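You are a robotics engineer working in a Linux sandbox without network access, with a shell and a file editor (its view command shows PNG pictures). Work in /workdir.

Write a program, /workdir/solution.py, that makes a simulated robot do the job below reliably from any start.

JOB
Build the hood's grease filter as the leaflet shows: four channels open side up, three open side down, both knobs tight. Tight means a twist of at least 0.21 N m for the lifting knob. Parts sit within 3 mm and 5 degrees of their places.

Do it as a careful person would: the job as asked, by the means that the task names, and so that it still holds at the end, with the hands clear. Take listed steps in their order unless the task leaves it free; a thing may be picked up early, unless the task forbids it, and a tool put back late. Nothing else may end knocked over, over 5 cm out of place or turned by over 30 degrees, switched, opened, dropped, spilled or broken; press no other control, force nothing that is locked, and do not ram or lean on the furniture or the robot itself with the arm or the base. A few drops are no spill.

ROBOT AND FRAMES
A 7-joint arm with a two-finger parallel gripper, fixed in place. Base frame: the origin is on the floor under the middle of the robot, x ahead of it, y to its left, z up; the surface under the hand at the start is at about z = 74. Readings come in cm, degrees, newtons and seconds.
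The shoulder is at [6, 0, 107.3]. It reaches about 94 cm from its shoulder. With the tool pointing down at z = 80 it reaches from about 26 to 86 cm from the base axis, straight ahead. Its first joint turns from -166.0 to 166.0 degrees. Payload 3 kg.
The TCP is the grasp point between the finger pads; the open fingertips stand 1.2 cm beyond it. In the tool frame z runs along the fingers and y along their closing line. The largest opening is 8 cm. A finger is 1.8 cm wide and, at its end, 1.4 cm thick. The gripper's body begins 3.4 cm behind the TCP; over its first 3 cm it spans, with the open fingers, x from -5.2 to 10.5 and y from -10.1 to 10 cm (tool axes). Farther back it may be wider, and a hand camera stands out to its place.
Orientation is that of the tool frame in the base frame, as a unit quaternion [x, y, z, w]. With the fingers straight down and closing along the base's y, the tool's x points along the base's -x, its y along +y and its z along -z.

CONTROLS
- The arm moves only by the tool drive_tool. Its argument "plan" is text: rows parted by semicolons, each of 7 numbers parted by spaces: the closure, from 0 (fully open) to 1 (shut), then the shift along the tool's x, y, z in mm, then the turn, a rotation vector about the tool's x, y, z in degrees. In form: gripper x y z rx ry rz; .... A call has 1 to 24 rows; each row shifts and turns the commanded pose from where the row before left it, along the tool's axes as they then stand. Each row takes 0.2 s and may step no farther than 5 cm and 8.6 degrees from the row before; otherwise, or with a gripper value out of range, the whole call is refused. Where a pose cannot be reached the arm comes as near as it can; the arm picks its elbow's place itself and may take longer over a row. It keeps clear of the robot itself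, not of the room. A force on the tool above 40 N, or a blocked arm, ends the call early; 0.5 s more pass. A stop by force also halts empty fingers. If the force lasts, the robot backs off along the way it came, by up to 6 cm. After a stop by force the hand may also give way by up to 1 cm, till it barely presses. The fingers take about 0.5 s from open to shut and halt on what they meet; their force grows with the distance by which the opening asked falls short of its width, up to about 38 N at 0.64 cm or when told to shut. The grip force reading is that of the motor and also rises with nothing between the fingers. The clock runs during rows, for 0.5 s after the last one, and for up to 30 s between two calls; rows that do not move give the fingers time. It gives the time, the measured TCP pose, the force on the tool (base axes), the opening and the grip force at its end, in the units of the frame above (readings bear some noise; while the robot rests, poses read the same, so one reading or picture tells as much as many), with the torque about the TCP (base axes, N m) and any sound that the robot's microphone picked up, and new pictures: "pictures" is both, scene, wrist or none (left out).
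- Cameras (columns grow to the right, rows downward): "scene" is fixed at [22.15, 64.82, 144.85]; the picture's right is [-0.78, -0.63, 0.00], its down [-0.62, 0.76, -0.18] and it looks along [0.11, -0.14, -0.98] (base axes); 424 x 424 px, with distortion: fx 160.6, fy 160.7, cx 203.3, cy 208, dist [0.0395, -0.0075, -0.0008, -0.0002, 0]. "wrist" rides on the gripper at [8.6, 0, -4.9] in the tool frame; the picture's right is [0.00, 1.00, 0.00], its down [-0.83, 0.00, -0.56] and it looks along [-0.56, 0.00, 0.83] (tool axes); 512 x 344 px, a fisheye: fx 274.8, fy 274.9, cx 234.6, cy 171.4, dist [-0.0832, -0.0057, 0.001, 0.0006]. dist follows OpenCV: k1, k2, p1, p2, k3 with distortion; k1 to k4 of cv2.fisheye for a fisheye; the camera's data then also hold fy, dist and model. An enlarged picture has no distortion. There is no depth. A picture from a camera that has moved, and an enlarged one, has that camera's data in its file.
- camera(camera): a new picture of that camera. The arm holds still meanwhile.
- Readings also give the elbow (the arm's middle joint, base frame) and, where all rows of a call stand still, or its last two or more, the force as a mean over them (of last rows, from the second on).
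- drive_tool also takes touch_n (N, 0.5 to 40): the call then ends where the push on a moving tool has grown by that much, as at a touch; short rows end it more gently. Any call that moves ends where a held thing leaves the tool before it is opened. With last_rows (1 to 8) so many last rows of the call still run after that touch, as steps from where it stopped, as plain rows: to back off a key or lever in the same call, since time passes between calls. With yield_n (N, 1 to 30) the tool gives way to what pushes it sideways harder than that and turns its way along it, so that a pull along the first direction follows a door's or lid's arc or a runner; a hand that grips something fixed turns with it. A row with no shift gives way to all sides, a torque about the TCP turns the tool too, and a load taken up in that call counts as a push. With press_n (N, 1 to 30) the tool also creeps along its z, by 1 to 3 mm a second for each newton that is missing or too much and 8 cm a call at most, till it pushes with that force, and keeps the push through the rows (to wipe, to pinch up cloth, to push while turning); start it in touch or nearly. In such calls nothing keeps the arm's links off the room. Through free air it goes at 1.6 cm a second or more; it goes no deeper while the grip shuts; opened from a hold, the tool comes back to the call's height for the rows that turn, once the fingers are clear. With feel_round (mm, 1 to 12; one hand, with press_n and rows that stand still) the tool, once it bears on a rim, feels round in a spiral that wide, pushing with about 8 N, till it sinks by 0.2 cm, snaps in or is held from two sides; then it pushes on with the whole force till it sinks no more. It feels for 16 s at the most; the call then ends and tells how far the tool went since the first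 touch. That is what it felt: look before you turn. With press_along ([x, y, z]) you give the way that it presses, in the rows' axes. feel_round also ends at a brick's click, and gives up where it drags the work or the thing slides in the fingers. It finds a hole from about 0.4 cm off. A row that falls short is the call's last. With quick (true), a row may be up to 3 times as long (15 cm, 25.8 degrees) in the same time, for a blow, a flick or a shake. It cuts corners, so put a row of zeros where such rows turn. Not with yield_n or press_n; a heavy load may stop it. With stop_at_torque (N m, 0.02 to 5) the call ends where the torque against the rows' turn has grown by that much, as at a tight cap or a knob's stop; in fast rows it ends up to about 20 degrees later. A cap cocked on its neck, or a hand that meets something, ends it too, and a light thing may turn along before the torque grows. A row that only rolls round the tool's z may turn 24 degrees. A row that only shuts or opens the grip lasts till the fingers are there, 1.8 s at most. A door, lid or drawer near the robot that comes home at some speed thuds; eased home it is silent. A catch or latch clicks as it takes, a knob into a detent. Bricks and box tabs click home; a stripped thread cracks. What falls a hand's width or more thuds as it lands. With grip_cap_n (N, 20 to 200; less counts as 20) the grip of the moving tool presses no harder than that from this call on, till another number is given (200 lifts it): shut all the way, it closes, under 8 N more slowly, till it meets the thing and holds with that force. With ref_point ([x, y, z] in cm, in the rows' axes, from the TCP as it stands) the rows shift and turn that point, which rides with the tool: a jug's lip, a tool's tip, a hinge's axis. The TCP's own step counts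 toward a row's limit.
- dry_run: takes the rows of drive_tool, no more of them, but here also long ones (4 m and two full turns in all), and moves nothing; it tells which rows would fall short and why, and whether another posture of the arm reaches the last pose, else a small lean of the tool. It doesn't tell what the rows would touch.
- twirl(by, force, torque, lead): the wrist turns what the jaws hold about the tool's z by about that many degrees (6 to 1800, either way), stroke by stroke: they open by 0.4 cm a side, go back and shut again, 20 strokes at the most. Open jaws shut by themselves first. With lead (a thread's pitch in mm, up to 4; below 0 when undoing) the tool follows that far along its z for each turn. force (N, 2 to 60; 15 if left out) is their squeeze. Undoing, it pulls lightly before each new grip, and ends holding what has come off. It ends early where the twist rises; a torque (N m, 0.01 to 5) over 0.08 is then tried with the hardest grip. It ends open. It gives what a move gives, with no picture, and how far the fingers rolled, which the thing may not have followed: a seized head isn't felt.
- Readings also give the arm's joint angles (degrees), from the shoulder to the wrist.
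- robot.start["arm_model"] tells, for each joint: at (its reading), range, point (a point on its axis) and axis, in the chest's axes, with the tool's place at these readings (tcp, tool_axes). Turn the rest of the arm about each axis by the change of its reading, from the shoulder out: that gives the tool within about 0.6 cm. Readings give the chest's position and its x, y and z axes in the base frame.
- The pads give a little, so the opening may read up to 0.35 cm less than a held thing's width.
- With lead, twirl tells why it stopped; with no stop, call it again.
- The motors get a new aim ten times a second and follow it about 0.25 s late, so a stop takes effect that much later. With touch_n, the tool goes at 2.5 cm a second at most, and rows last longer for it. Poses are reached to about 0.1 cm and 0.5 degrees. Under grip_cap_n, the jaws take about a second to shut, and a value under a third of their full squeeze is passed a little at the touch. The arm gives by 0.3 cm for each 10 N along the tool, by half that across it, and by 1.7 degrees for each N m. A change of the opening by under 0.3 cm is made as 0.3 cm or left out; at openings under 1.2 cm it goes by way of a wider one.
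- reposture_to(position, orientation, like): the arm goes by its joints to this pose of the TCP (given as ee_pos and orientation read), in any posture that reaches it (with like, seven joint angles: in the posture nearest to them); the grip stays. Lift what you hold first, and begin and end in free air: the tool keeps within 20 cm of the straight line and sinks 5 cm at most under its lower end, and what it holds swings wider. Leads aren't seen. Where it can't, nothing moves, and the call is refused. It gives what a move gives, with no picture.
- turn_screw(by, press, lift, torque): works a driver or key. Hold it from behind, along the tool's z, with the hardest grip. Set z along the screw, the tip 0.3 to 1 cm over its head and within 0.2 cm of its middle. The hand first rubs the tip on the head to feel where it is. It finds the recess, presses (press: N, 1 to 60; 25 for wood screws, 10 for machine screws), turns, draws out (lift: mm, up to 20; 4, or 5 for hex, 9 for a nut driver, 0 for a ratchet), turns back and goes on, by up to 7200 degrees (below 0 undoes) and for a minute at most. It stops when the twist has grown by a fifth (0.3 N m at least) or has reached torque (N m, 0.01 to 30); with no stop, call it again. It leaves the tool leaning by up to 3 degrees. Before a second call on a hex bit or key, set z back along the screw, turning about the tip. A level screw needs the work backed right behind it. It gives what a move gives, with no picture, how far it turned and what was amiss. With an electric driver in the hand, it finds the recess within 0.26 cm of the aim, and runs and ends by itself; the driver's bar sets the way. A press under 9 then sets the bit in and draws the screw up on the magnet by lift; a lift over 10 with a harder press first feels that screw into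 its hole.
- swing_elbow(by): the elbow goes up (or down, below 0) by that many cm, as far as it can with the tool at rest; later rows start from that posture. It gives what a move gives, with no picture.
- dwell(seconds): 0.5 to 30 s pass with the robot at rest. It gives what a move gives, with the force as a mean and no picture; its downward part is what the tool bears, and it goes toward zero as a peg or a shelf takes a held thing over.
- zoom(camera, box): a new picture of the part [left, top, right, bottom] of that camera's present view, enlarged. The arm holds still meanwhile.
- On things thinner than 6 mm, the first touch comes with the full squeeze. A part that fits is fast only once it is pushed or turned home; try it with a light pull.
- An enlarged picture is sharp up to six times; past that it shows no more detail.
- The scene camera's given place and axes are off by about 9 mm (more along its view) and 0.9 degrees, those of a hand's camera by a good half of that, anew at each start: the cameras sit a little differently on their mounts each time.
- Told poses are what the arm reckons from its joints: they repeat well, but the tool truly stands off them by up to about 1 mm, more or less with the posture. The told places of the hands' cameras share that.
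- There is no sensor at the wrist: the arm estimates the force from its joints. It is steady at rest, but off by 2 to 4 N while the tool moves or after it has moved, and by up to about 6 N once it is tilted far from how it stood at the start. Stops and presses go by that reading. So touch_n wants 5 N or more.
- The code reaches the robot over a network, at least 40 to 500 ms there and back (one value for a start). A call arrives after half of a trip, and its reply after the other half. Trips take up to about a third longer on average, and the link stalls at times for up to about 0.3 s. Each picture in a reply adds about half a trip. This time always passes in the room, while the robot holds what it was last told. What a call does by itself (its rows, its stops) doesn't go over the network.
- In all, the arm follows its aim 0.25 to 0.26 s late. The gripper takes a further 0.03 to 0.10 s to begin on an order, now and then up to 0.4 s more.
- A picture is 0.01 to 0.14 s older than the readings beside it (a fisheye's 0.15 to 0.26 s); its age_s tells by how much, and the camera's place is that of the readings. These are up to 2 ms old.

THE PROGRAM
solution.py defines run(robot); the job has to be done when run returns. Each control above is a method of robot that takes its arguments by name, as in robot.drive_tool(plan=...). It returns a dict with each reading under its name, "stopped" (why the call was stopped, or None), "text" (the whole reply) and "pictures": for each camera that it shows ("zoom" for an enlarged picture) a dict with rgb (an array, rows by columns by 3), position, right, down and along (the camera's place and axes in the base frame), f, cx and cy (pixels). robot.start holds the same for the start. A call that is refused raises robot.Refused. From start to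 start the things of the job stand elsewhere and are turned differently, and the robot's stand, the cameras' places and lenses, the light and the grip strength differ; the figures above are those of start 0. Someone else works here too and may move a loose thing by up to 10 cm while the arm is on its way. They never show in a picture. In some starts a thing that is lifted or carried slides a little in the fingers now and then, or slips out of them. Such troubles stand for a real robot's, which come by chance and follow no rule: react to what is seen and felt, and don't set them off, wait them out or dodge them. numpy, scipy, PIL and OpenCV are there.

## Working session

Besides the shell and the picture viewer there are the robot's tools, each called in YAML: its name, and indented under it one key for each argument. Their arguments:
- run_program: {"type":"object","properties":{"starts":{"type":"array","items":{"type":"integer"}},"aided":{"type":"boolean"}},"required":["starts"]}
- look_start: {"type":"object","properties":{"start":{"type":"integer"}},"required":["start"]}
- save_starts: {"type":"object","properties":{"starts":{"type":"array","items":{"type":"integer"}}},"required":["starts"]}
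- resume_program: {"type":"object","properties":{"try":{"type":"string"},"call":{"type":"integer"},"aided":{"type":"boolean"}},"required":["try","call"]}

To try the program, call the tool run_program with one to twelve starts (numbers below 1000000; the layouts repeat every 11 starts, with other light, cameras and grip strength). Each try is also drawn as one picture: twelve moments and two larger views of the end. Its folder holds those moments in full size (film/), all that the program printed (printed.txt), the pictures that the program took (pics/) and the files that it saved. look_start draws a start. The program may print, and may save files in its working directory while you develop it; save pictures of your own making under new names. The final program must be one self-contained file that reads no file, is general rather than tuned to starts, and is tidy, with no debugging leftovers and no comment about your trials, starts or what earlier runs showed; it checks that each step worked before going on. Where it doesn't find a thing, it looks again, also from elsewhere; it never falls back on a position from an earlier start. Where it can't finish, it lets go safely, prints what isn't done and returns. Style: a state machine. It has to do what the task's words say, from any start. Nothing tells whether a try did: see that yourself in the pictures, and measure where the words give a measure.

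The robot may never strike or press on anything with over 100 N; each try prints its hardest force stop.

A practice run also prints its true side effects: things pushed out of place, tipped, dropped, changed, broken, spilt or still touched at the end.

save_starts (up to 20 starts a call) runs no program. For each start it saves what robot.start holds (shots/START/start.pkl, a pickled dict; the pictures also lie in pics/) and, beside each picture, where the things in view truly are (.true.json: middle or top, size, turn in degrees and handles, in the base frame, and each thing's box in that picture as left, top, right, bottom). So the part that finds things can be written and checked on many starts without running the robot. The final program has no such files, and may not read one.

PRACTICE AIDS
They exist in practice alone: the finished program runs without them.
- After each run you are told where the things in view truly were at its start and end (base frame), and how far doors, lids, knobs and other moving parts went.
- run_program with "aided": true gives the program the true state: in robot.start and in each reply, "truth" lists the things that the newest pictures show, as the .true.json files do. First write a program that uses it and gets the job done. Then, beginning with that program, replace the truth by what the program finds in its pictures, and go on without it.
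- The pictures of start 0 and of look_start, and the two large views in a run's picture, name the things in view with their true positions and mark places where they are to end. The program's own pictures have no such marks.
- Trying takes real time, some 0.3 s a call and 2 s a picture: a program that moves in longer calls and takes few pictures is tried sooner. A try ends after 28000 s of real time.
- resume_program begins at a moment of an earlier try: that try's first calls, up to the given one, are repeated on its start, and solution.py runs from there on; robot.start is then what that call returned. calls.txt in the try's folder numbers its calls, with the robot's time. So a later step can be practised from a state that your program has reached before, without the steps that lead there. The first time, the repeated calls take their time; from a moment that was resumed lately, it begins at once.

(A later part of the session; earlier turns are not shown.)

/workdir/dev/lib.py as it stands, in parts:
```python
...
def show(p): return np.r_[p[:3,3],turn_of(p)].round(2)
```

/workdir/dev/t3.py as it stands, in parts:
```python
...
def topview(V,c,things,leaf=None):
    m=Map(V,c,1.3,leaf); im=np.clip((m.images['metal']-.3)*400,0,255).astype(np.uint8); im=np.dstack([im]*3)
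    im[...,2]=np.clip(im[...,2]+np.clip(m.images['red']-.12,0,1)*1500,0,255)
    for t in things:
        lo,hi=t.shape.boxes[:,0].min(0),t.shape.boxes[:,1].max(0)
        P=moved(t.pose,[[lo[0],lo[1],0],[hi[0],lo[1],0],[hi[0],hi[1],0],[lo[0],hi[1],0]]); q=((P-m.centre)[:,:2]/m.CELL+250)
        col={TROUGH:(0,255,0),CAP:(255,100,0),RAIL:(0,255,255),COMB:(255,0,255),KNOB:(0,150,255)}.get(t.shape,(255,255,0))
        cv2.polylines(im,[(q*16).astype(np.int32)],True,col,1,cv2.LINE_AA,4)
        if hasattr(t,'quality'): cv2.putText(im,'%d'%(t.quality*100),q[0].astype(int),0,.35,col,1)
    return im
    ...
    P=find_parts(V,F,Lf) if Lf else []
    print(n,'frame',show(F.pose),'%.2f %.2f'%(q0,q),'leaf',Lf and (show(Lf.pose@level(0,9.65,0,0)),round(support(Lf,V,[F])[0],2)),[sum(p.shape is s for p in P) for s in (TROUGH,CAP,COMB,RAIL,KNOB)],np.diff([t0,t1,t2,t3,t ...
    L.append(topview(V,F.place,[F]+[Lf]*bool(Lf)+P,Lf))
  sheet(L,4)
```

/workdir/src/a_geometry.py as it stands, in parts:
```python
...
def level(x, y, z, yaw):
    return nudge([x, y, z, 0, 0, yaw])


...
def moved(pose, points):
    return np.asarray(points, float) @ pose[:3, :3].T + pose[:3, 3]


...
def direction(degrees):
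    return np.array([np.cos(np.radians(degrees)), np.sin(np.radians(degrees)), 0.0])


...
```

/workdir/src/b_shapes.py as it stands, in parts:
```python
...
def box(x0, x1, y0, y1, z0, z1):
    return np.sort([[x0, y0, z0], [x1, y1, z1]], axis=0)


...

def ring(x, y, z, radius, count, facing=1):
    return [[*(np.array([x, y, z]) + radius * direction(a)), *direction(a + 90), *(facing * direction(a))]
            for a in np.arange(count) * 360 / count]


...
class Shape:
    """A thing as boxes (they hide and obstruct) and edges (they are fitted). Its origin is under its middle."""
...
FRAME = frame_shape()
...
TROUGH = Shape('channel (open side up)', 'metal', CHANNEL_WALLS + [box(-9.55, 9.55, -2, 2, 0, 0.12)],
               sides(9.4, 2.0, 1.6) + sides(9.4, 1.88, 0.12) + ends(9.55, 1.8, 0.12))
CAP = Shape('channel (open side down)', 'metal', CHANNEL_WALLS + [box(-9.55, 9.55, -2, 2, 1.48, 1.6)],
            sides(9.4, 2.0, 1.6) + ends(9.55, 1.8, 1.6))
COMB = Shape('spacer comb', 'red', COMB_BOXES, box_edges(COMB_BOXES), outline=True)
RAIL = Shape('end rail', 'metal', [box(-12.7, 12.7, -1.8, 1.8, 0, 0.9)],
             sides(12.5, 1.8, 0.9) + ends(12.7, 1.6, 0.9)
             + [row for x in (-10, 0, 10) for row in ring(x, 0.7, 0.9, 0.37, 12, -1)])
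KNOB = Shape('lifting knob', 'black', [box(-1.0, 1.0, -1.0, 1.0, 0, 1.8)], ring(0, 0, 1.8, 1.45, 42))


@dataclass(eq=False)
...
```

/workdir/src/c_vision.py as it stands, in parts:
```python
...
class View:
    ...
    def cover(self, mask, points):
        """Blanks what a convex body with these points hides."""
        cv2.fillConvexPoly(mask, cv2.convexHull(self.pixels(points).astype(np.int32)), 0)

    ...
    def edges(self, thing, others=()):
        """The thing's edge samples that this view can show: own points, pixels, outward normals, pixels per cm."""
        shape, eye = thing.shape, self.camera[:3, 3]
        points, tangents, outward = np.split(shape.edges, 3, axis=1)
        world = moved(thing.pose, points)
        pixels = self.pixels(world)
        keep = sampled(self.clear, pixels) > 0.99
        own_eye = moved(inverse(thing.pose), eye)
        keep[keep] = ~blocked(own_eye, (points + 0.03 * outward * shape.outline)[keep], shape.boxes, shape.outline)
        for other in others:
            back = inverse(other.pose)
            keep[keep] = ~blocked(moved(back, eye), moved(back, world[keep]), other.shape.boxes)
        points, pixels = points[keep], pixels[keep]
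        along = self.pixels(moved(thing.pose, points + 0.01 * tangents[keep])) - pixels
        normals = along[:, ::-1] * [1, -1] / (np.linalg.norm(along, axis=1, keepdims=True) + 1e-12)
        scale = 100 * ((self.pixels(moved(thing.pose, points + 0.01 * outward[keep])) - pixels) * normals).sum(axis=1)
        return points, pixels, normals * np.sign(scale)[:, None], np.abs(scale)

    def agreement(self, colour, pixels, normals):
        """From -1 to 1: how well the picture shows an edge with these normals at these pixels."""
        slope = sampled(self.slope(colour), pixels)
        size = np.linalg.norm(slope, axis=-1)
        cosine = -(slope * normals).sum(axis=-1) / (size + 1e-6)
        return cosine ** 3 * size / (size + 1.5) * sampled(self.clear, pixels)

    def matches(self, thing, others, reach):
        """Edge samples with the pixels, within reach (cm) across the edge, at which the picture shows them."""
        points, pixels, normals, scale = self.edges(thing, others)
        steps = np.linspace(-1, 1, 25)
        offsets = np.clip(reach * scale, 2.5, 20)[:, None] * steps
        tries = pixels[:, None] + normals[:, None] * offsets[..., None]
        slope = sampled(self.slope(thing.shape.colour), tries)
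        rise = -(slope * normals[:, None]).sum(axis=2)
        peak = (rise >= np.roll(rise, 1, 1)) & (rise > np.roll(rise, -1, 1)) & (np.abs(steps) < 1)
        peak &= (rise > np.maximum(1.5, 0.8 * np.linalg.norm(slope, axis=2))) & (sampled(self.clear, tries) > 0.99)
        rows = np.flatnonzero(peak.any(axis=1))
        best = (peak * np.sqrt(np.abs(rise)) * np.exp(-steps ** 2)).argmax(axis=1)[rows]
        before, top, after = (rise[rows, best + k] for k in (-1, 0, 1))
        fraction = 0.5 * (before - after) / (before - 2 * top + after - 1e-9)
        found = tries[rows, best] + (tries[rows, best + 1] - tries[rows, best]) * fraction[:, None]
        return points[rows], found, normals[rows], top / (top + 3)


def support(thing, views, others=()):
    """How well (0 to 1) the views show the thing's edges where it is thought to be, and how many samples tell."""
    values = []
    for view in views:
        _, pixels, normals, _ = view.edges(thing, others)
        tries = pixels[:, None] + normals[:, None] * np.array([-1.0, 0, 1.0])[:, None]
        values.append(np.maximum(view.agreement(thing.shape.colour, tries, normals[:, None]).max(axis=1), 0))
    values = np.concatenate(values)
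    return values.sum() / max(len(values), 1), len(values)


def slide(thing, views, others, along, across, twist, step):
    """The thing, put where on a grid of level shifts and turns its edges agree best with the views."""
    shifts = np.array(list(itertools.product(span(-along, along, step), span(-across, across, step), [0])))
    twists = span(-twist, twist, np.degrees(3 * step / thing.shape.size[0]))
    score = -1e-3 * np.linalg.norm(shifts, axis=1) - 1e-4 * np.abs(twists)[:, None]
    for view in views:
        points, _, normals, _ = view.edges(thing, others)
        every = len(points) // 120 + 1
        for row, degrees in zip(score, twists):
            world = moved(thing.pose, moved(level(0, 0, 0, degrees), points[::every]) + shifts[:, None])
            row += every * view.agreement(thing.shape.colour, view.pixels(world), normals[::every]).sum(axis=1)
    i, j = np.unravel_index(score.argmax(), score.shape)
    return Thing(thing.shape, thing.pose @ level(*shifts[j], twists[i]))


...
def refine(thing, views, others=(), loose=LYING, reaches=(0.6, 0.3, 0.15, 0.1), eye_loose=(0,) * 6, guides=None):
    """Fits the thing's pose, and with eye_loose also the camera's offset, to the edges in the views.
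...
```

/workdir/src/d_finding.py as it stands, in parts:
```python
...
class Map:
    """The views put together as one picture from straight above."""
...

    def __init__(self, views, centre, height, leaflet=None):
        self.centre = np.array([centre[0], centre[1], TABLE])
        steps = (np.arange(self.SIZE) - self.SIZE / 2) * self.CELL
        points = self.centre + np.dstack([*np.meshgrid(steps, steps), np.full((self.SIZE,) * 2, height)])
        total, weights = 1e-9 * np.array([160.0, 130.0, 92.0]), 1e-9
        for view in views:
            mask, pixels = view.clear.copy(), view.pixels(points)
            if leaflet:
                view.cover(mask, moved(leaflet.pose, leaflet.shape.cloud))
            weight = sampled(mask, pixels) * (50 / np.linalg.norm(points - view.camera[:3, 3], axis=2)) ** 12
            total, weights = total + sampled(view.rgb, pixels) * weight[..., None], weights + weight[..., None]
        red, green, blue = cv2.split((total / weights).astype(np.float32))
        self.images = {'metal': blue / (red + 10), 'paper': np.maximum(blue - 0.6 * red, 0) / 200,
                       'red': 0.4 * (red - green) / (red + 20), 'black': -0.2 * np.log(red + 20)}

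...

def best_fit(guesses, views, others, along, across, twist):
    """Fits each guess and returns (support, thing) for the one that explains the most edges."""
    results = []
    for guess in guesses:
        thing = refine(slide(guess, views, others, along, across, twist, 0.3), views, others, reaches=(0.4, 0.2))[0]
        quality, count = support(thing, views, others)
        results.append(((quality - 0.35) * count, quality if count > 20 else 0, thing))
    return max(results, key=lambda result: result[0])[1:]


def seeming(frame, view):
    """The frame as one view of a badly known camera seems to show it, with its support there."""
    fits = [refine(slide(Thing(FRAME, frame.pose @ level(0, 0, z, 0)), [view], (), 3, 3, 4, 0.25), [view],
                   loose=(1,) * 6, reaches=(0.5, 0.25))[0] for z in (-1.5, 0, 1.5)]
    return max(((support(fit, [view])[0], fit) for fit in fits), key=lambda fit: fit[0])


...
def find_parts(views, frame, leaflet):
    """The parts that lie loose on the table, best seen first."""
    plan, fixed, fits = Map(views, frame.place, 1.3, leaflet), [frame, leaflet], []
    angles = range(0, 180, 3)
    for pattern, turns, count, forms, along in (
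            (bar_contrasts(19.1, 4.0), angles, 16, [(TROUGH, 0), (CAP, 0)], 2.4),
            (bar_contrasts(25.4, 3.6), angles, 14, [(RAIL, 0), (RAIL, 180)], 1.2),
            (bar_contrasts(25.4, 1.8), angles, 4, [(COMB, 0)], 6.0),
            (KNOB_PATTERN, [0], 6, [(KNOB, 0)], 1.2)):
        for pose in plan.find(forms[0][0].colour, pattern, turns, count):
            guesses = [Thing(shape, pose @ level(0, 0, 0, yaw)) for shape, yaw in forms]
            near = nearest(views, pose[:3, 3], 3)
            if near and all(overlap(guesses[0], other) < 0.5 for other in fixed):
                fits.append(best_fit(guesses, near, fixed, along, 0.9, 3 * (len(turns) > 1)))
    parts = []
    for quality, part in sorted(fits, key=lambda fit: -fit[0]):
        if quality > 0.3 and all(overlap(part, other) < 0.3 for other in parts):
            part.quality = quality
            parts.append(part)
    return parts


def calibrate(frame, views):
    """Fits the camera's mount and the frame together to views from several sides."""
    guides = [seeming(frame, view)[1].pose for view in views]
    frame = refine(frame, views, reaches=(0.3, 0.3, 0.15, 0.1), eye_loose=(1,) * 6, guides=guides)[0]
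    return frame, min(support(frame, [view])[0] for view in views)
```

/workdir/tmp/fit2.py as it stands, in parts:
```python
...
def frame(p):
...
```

View /workdir/tmp/a.png

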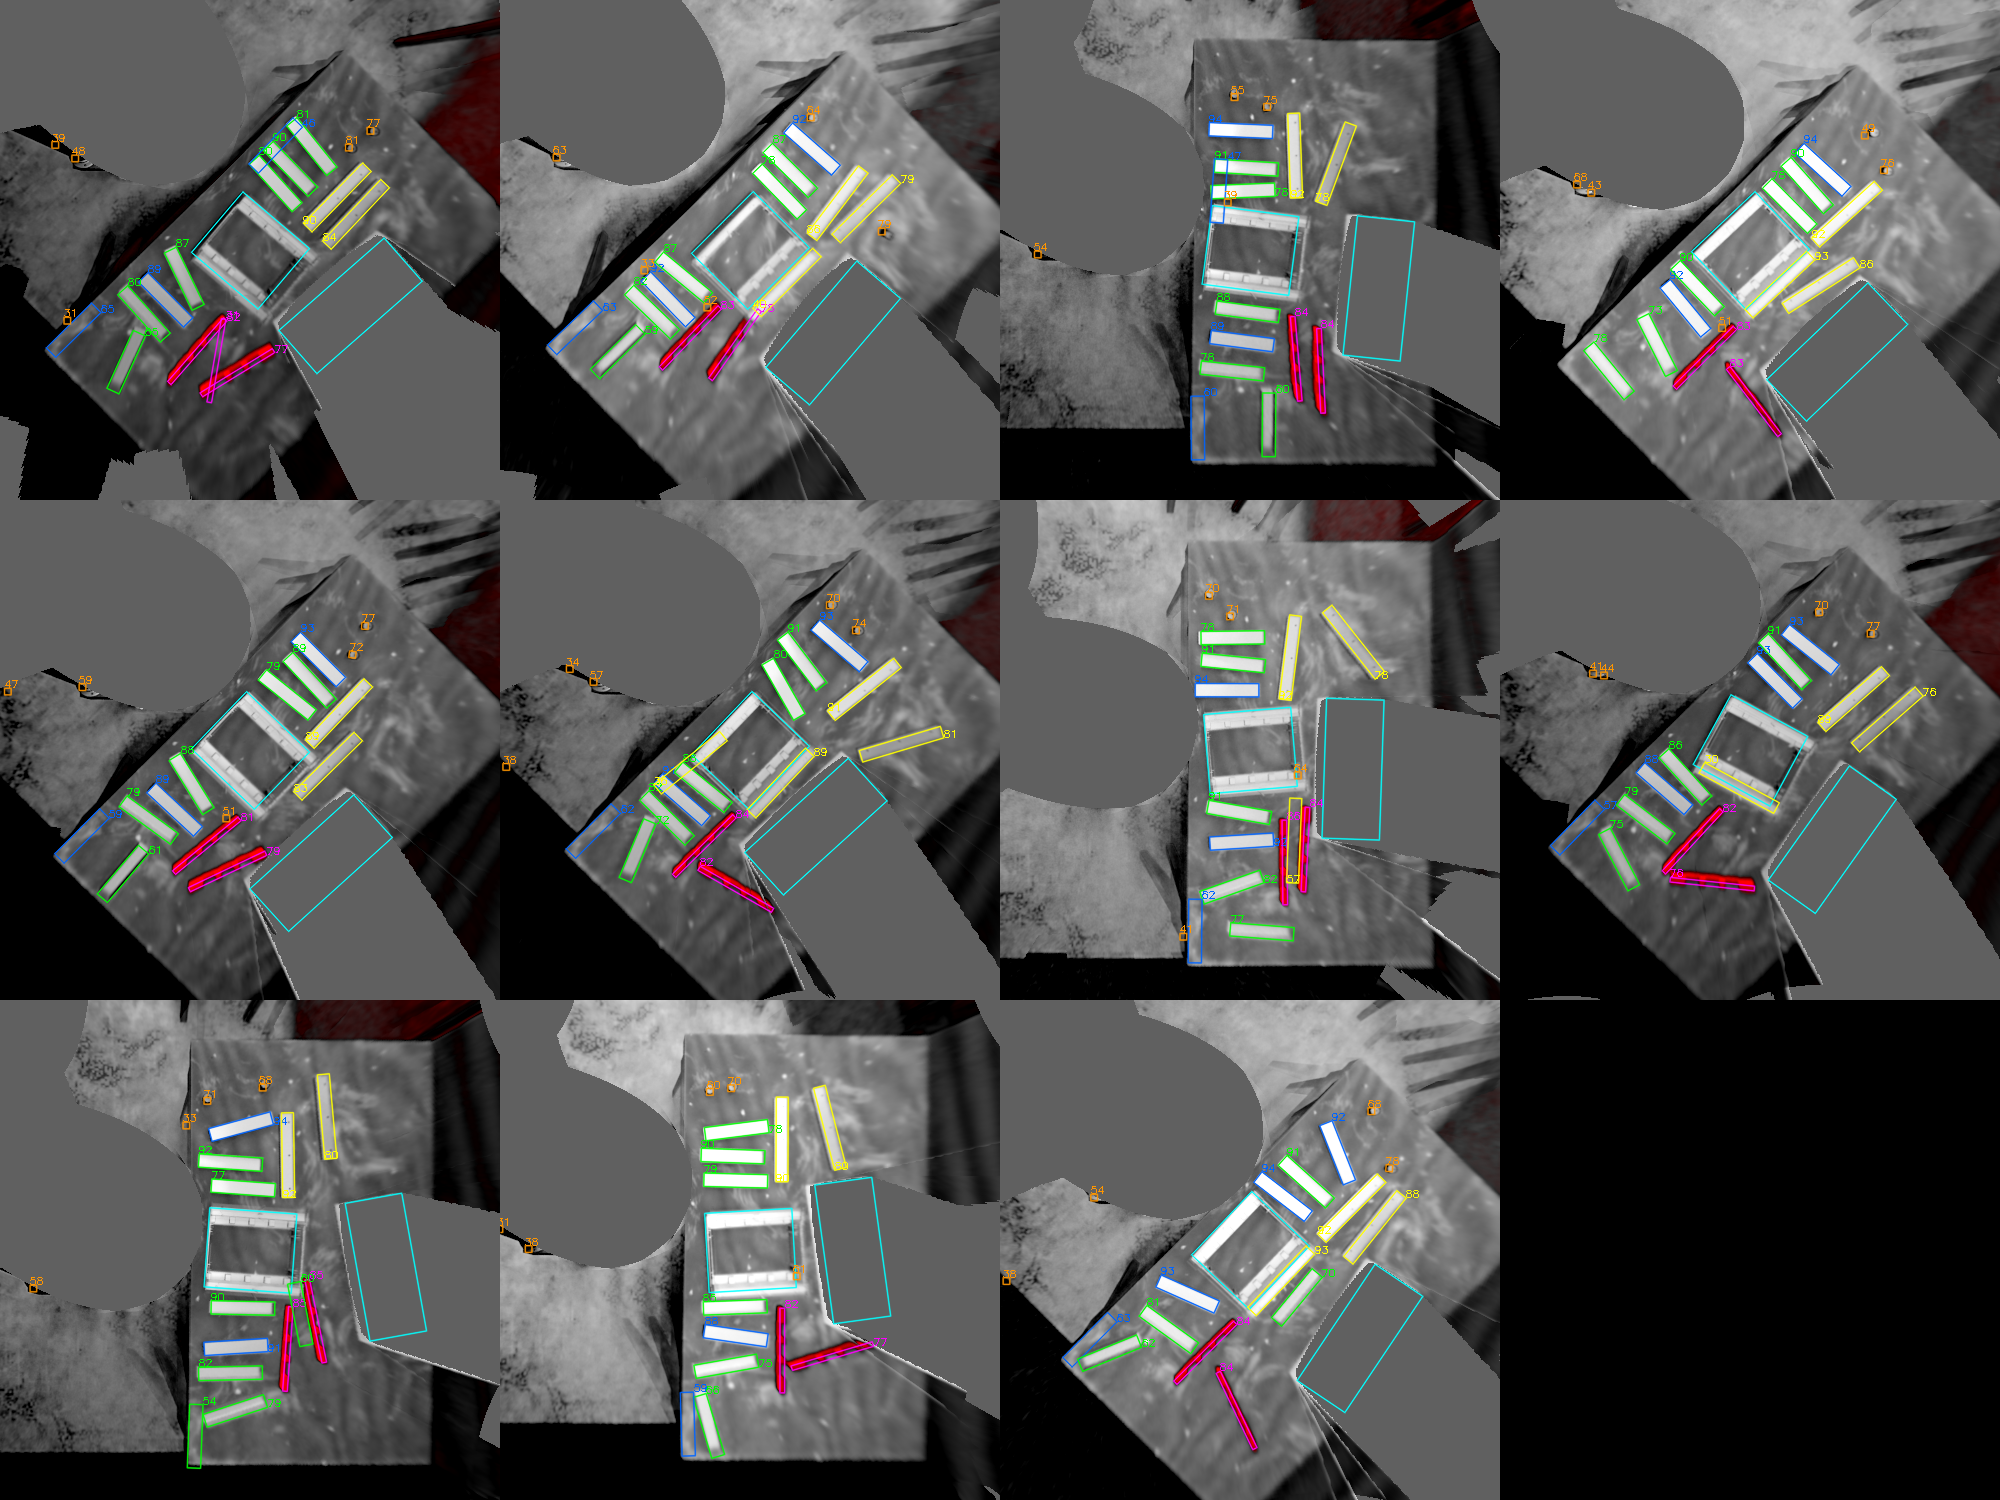

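```bash
cd /workdir && ls runs/007_start9/pics | grep wrist.png | tr '\n' ' '; python3 - <<'EOF'
import cv2,numpy as np,glob
L=[]
for f in ['213','215','216','219','220','221','222','228']:
    a=cv2.imread(f'/workdir/runs/006_start9/pics/{f}_wrist.png')[90:344,110:370]
    a=(255*(a/255.)**.6).astype(np.uint8)
    L.append(cv2.resize(a,None,fx=1.9,fy=1.9,interpolation=cv2.INTER_CUBIC))
cv2.imwrite('/workdir/tmp/a.png',np.vstack([np.hstack(L[:4]),np.hstack(L[4:])]))
EOF
```

```text
192_wrist.png 195_wrist.png 196_wrist.png 199_wrist.png 201_wrist.png 203_wrist.png 204_wrist.png 216_wrist.png 219_wrist.png 222_wrist.png 225_wrist.png 228_wrist.png 229_wrist.png 
```

View /workdir/tmp/a.png

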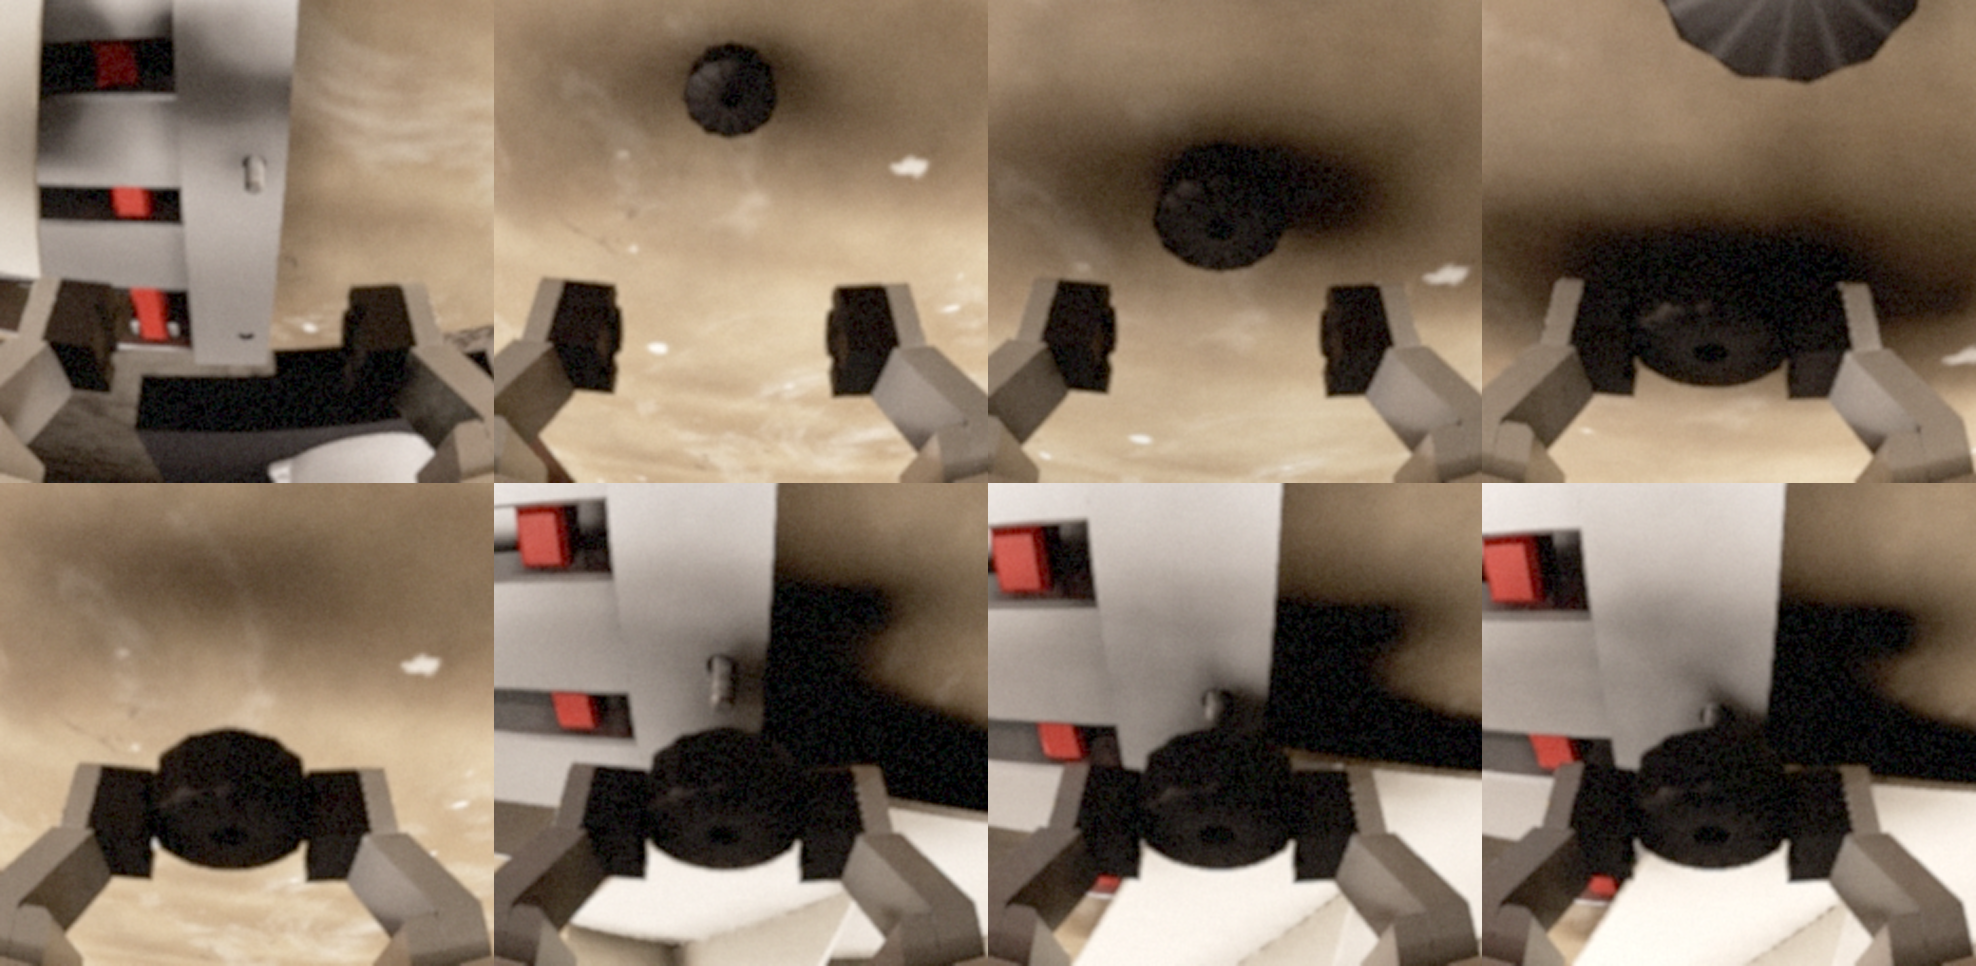

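```bash
cd /workdir && python3 - <<'EOF'
s=open('src/c_vision.py').read()
s=s.replace('''        """The thing's edge samples that this view can show: own points, pixels, outward normals, pixels per cm."""''','''        """The thing's edge samples that this view can show, with their pixels, outward normals and pixels per cm."""''')
s=s.replace("return points, pixels, normals * np.sign(scale)[:, None], np.abs(scale)","return shape.edges[keep], pixels, normals * np.sign(scale)[:, None], np.abs(scale)")
s=s.replace("points, pixels, normals, scale = self.edges(thing, others)","samples, pixels, normals, scale = self.edges(thing, others)").replace("return points[rows], found,","return samples[rows, :3], found,")
s=s.replace("""        points, _, normals, _ = view.edges(thing, others)
        every = len(points) // 120 + 1""","""        samples, _, normals, _ = view.edges(thing, others)
        every = len(samples) // 120 + 1""").replace("points[::every]) + shifts","samples[::every, :3]) + shifts")
a=s.index('def support'); b=s.index('def slide')
s=s[:a]+'''def evidence(thing, views, others=()):
    """The edge samples in sight, and how well (0 to 1) the pictures show each."""
    samples, values = [], []
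    for view in views:
        rows, pixels, normals, _ = view.edges(thing, others)
        tries = pixels[:, None] + normals[:, None] * np.array([-1.0, 0, 1.0])[:, None]
        samples.append(rows)
        values.append(np.maximum(view.agreement(thing.shape.colour, tries, normals[:, None]).max(axis=1), 0))
    return np.concatenate(samples), np.concatenate(values)


def support(thing, views, others=()):
    """How well (0 to 1) the views show the thing where it is thought to be; a missing side counts much."""
    samples, values = evidence(thing, views, others)
    if len(values) < 15:
        return 0.0
    side = np.round(np.arctan2(samples[:, 7], samples[:, 6]) / (np.pi / 2)) % 4
    weakest = min((values[side == k].mean() for k in range(4) if (side == k).sum() > 5), default=0)
    return 0.7 * values.mean() + 0.3 * weakest


'''+s[b:]
open('src/c_vision.py','w').write(s)
s=open('src/b_shapes.py').read()
s=s.replace("KNOB = Shape('lifting knob', 'black', [box(-1.0, 1.0, -1.0, 1.0, 0, 1.8)], ring(0, 0, 1.8, 1.45, 42))",
"""KNOB = Shape('lifting knob', 'black',
             [box(-x, x, -y, y, 0.2, 1.8) for x, y, _ in (1.47 * direction(a) for a in range(10, 90, 10))],
             ring(0, 0, 1.8, 1.47, 42, rise=1) + ring(0, 0, 0.2, 1.47, 42, rise=-1), outline=True)""")
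s=s.replace("""def ring(x, y, z, radius, count, facing=1):
    return [[*(np.array([x, y, z]) + radius * direction(a)), *direction(a + 90), *(facing * direction(a))]""","""def ring(x, y, z, radius, count, facing=1, rise=0):
    return [[*([x, y, z] + radius * direction(a)), *direction(a + 90), *(facing * direction(a) + rise * UP)]""")
open('src/b_shapes.py','w').write(s)
s=open('src/d_finding.py').read()
s=s.replace("support(fit, [view])[0]","support(fit, [view])").replace("support(frame, [view])[0]","support(frame, [view])")
a=s.index('def best_fit'); b=s.index('def seeming')
s=s[:a]+'''def best_fit(guesses, views, others, along, across, twist):
    """Fits each guess and returns (support, thing) for the best."""
    fits = [refine(slide(guess, views, others, along, across, twist, 0.3), views, others, reaches=(0.4, 0.2))[0]
            for guess in guesses]
    LAST[:]=[round(support(fit, views, others),2) for fit in fits]
    return max(((support(fit, views, others), fit) for fit in fits), key=lambda fit: fit[0])


LAST=[]
'''+s[b:]
s=s.replace("height, leaflet=None):","height, hiding=()):").replace("""            if leaflet:
                view.cover(mask, moved(leaflet.pose, leaflet.shape.cloud))""","""            for thing in hiding:
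                view.cover(mask, moved(thing.pose, thing.shape.cloud[thing.shape.cloud[:, 2] < 0.64 * thing.shape.size[2]] if thing.shape is FRAME else thing.shape.cloud))""")
s=s.replace("plan, fixed, fits = Map(views, frame.place, 1.3, leaflet), [frame, leaflet], []","fixed, fits = [frame, leaflet], []\n    plan = Map(views, frame.place, 1.3, fixed)")
s=s.replace("(len(turns) > 1)))","(len(turns) > 1))); fits[-1][1].all=list(LAST)")
open('src/d_finding.py','w').write(s)
s=open('dev/t3.py').read()
s=s.replace("1.3,leaf)","1.3,things[:2])").replace("1))[0]","1))").replace("[F])[0],2)","[F]),2)")
s=s.replace("    L.append(top","    for s in (TROUGH,CAP,RAIL,COMB,KNOB): print('    ',s.name[-6:],*['/'.join('%d'%(100*a) for a in p.all) for p in P if p.shape is s],end=';')\n    print()\n    L.append(top").replace("print(n,'frame',show(F.pose),'%.2f %.2f'%(q0,q),'leaf',Lf and (show(Lf.pose@level(0,9.65,0,0)),round(support(Lf,V,[F]),2)),","print(n,'%.2f %.2f'%(q0,q),")
open('dev/t3.py','w').write(s)
EOF
python3 dev/t3.py 11 12 13 14 15 16 17 18 19 20 21
```

```text
11 0.32 0.83 [4, 5, 2, 2, 4] [1.1 2.2 0.8 5.2]
     de up) 90/57 87/84 79/74 61/53;      down) 63/93 75/92 59/88 49/56 19/36;     d rail 70/89 69/83;     r comb 80 72;     g knob 89 88 45 30;
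12 0.21 0.76 [4, 4, 2, 2, 5] [1.2 2.2 0.9 4.7]
     de up) 87/81 86/71 80/77 55/32;      down) 60/92 67/92 66/91 50/56;     d rail 72/84 76/68;     r comb 80 74;     g knob 87 78 61 61 32;
13 0.71 0.83 [4, 4, 2, 2, 4] [1.8 2.2 1.  4.7]
     de up) 91/56 87/75 76/65 56/37;      down) 57/93 59/93 61/88 51/55;     d rail 73/92 55/71;     r comb 82 82;     g knob 90 89 56 46;
14 0.68 0.83 [4, 3, 2, 2, 5] [1.  0.8 0.9 4.3]
     de up) 90/67 90/81 70/68 68/54;      down) 56/94 62/93 63/91;     d rail 71/91 84/70;     r comb 81 78;     g knob 89 88 67 44 44;
15 0.82 0.83 [4, 4, 2, 2, 5] [1.  0.8 0.9 4.5]
     de up) 89/61 88/83 78/73 56/33;      down) 61/93 59/91 56/88 44/51;     d rail 72/89 66/81;     r comb 79 75;     g knob 91 89 57 52 39;
16 0.68 0.73 [4, 4, 2, 2, 6] [1.  0.8 0.9 4.6]
     de up) 91/79 87/71 81/69 69/64;      down) 67/93 63/93 54/90 46/53;     d rail 74/91 79/66;     r comb 81 80;     g knob 90 89 56 54 40 38;
17 0.50 0.84 [4, 4, 2, 3, 4] [1.2 2.1 1.  5.1]
     de up) 91/79 91/67 81/71 74/71;      down) 57/94 65/92 71/92 33/54;     d rail 74/90 64/75 45/45;     r comb 84 81;     g knob 92 90 48 35;
18 0.81 0.78 [4, 4, 2, 2, 5] [1.1 1.  1.  5. ]
     de up) 91/77 86/44 78/73 70/68;      down) 52/93 56/92 62/88 41/49;     d rail 72/88 72/62;     r comb 80 70;     g knob 90 88 69 46 46;
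19 0.51 0.85 [4, 4, 2, 2, 3] [1.2 1.  0.9 5.2]
     de up) 93/81 89/63 81/72 70/57;      down) 56/94 59/93 59/91 50/51;     d rail 75/92 64/76;     r comb 83 83;     g knob 90 89 60;
20 0.73 0.72 [4, 4, 2, 2, 6] [1.8 2.2 1.  5. ]
     de up) 89/63 85/63 73/60 63/35;      down) 61/93 60/92 59/87 36/52;     d rail 73/90 66/79;     r comb 80 71;     g knob 89 88 51 37 36 34;
21 0.49 0.83 [4, 4, 2, 2, 5] [1.2 1.  1.1 5.3]
     de up) 91/56 81/75 66/37 57/31;      down) 55/94 66/93 60/92 48/54;     d rail 75/92 87/72;     r comb 82 79;     g knob 89 89 60 36 31;
```

```bash
cd /workdir && ls runs/007_start9/film; python3 -c "
import cv2
a=cv2.imread('runs/007_start9/film.png'); print(a.shape); h=a.shape[0]
cv2.imwrite('tmp/a.png',a[int(h*.55):])"
```

```text
00_0s.png
01_25s.png
02_50s.png
03_73s.png
04_97s.png
05_126s.png
06_152s.png
07_189s.png
08_235s.png
09_291s.png
10_376s.png
11_499s.png
(1000, 1280, 3)
```

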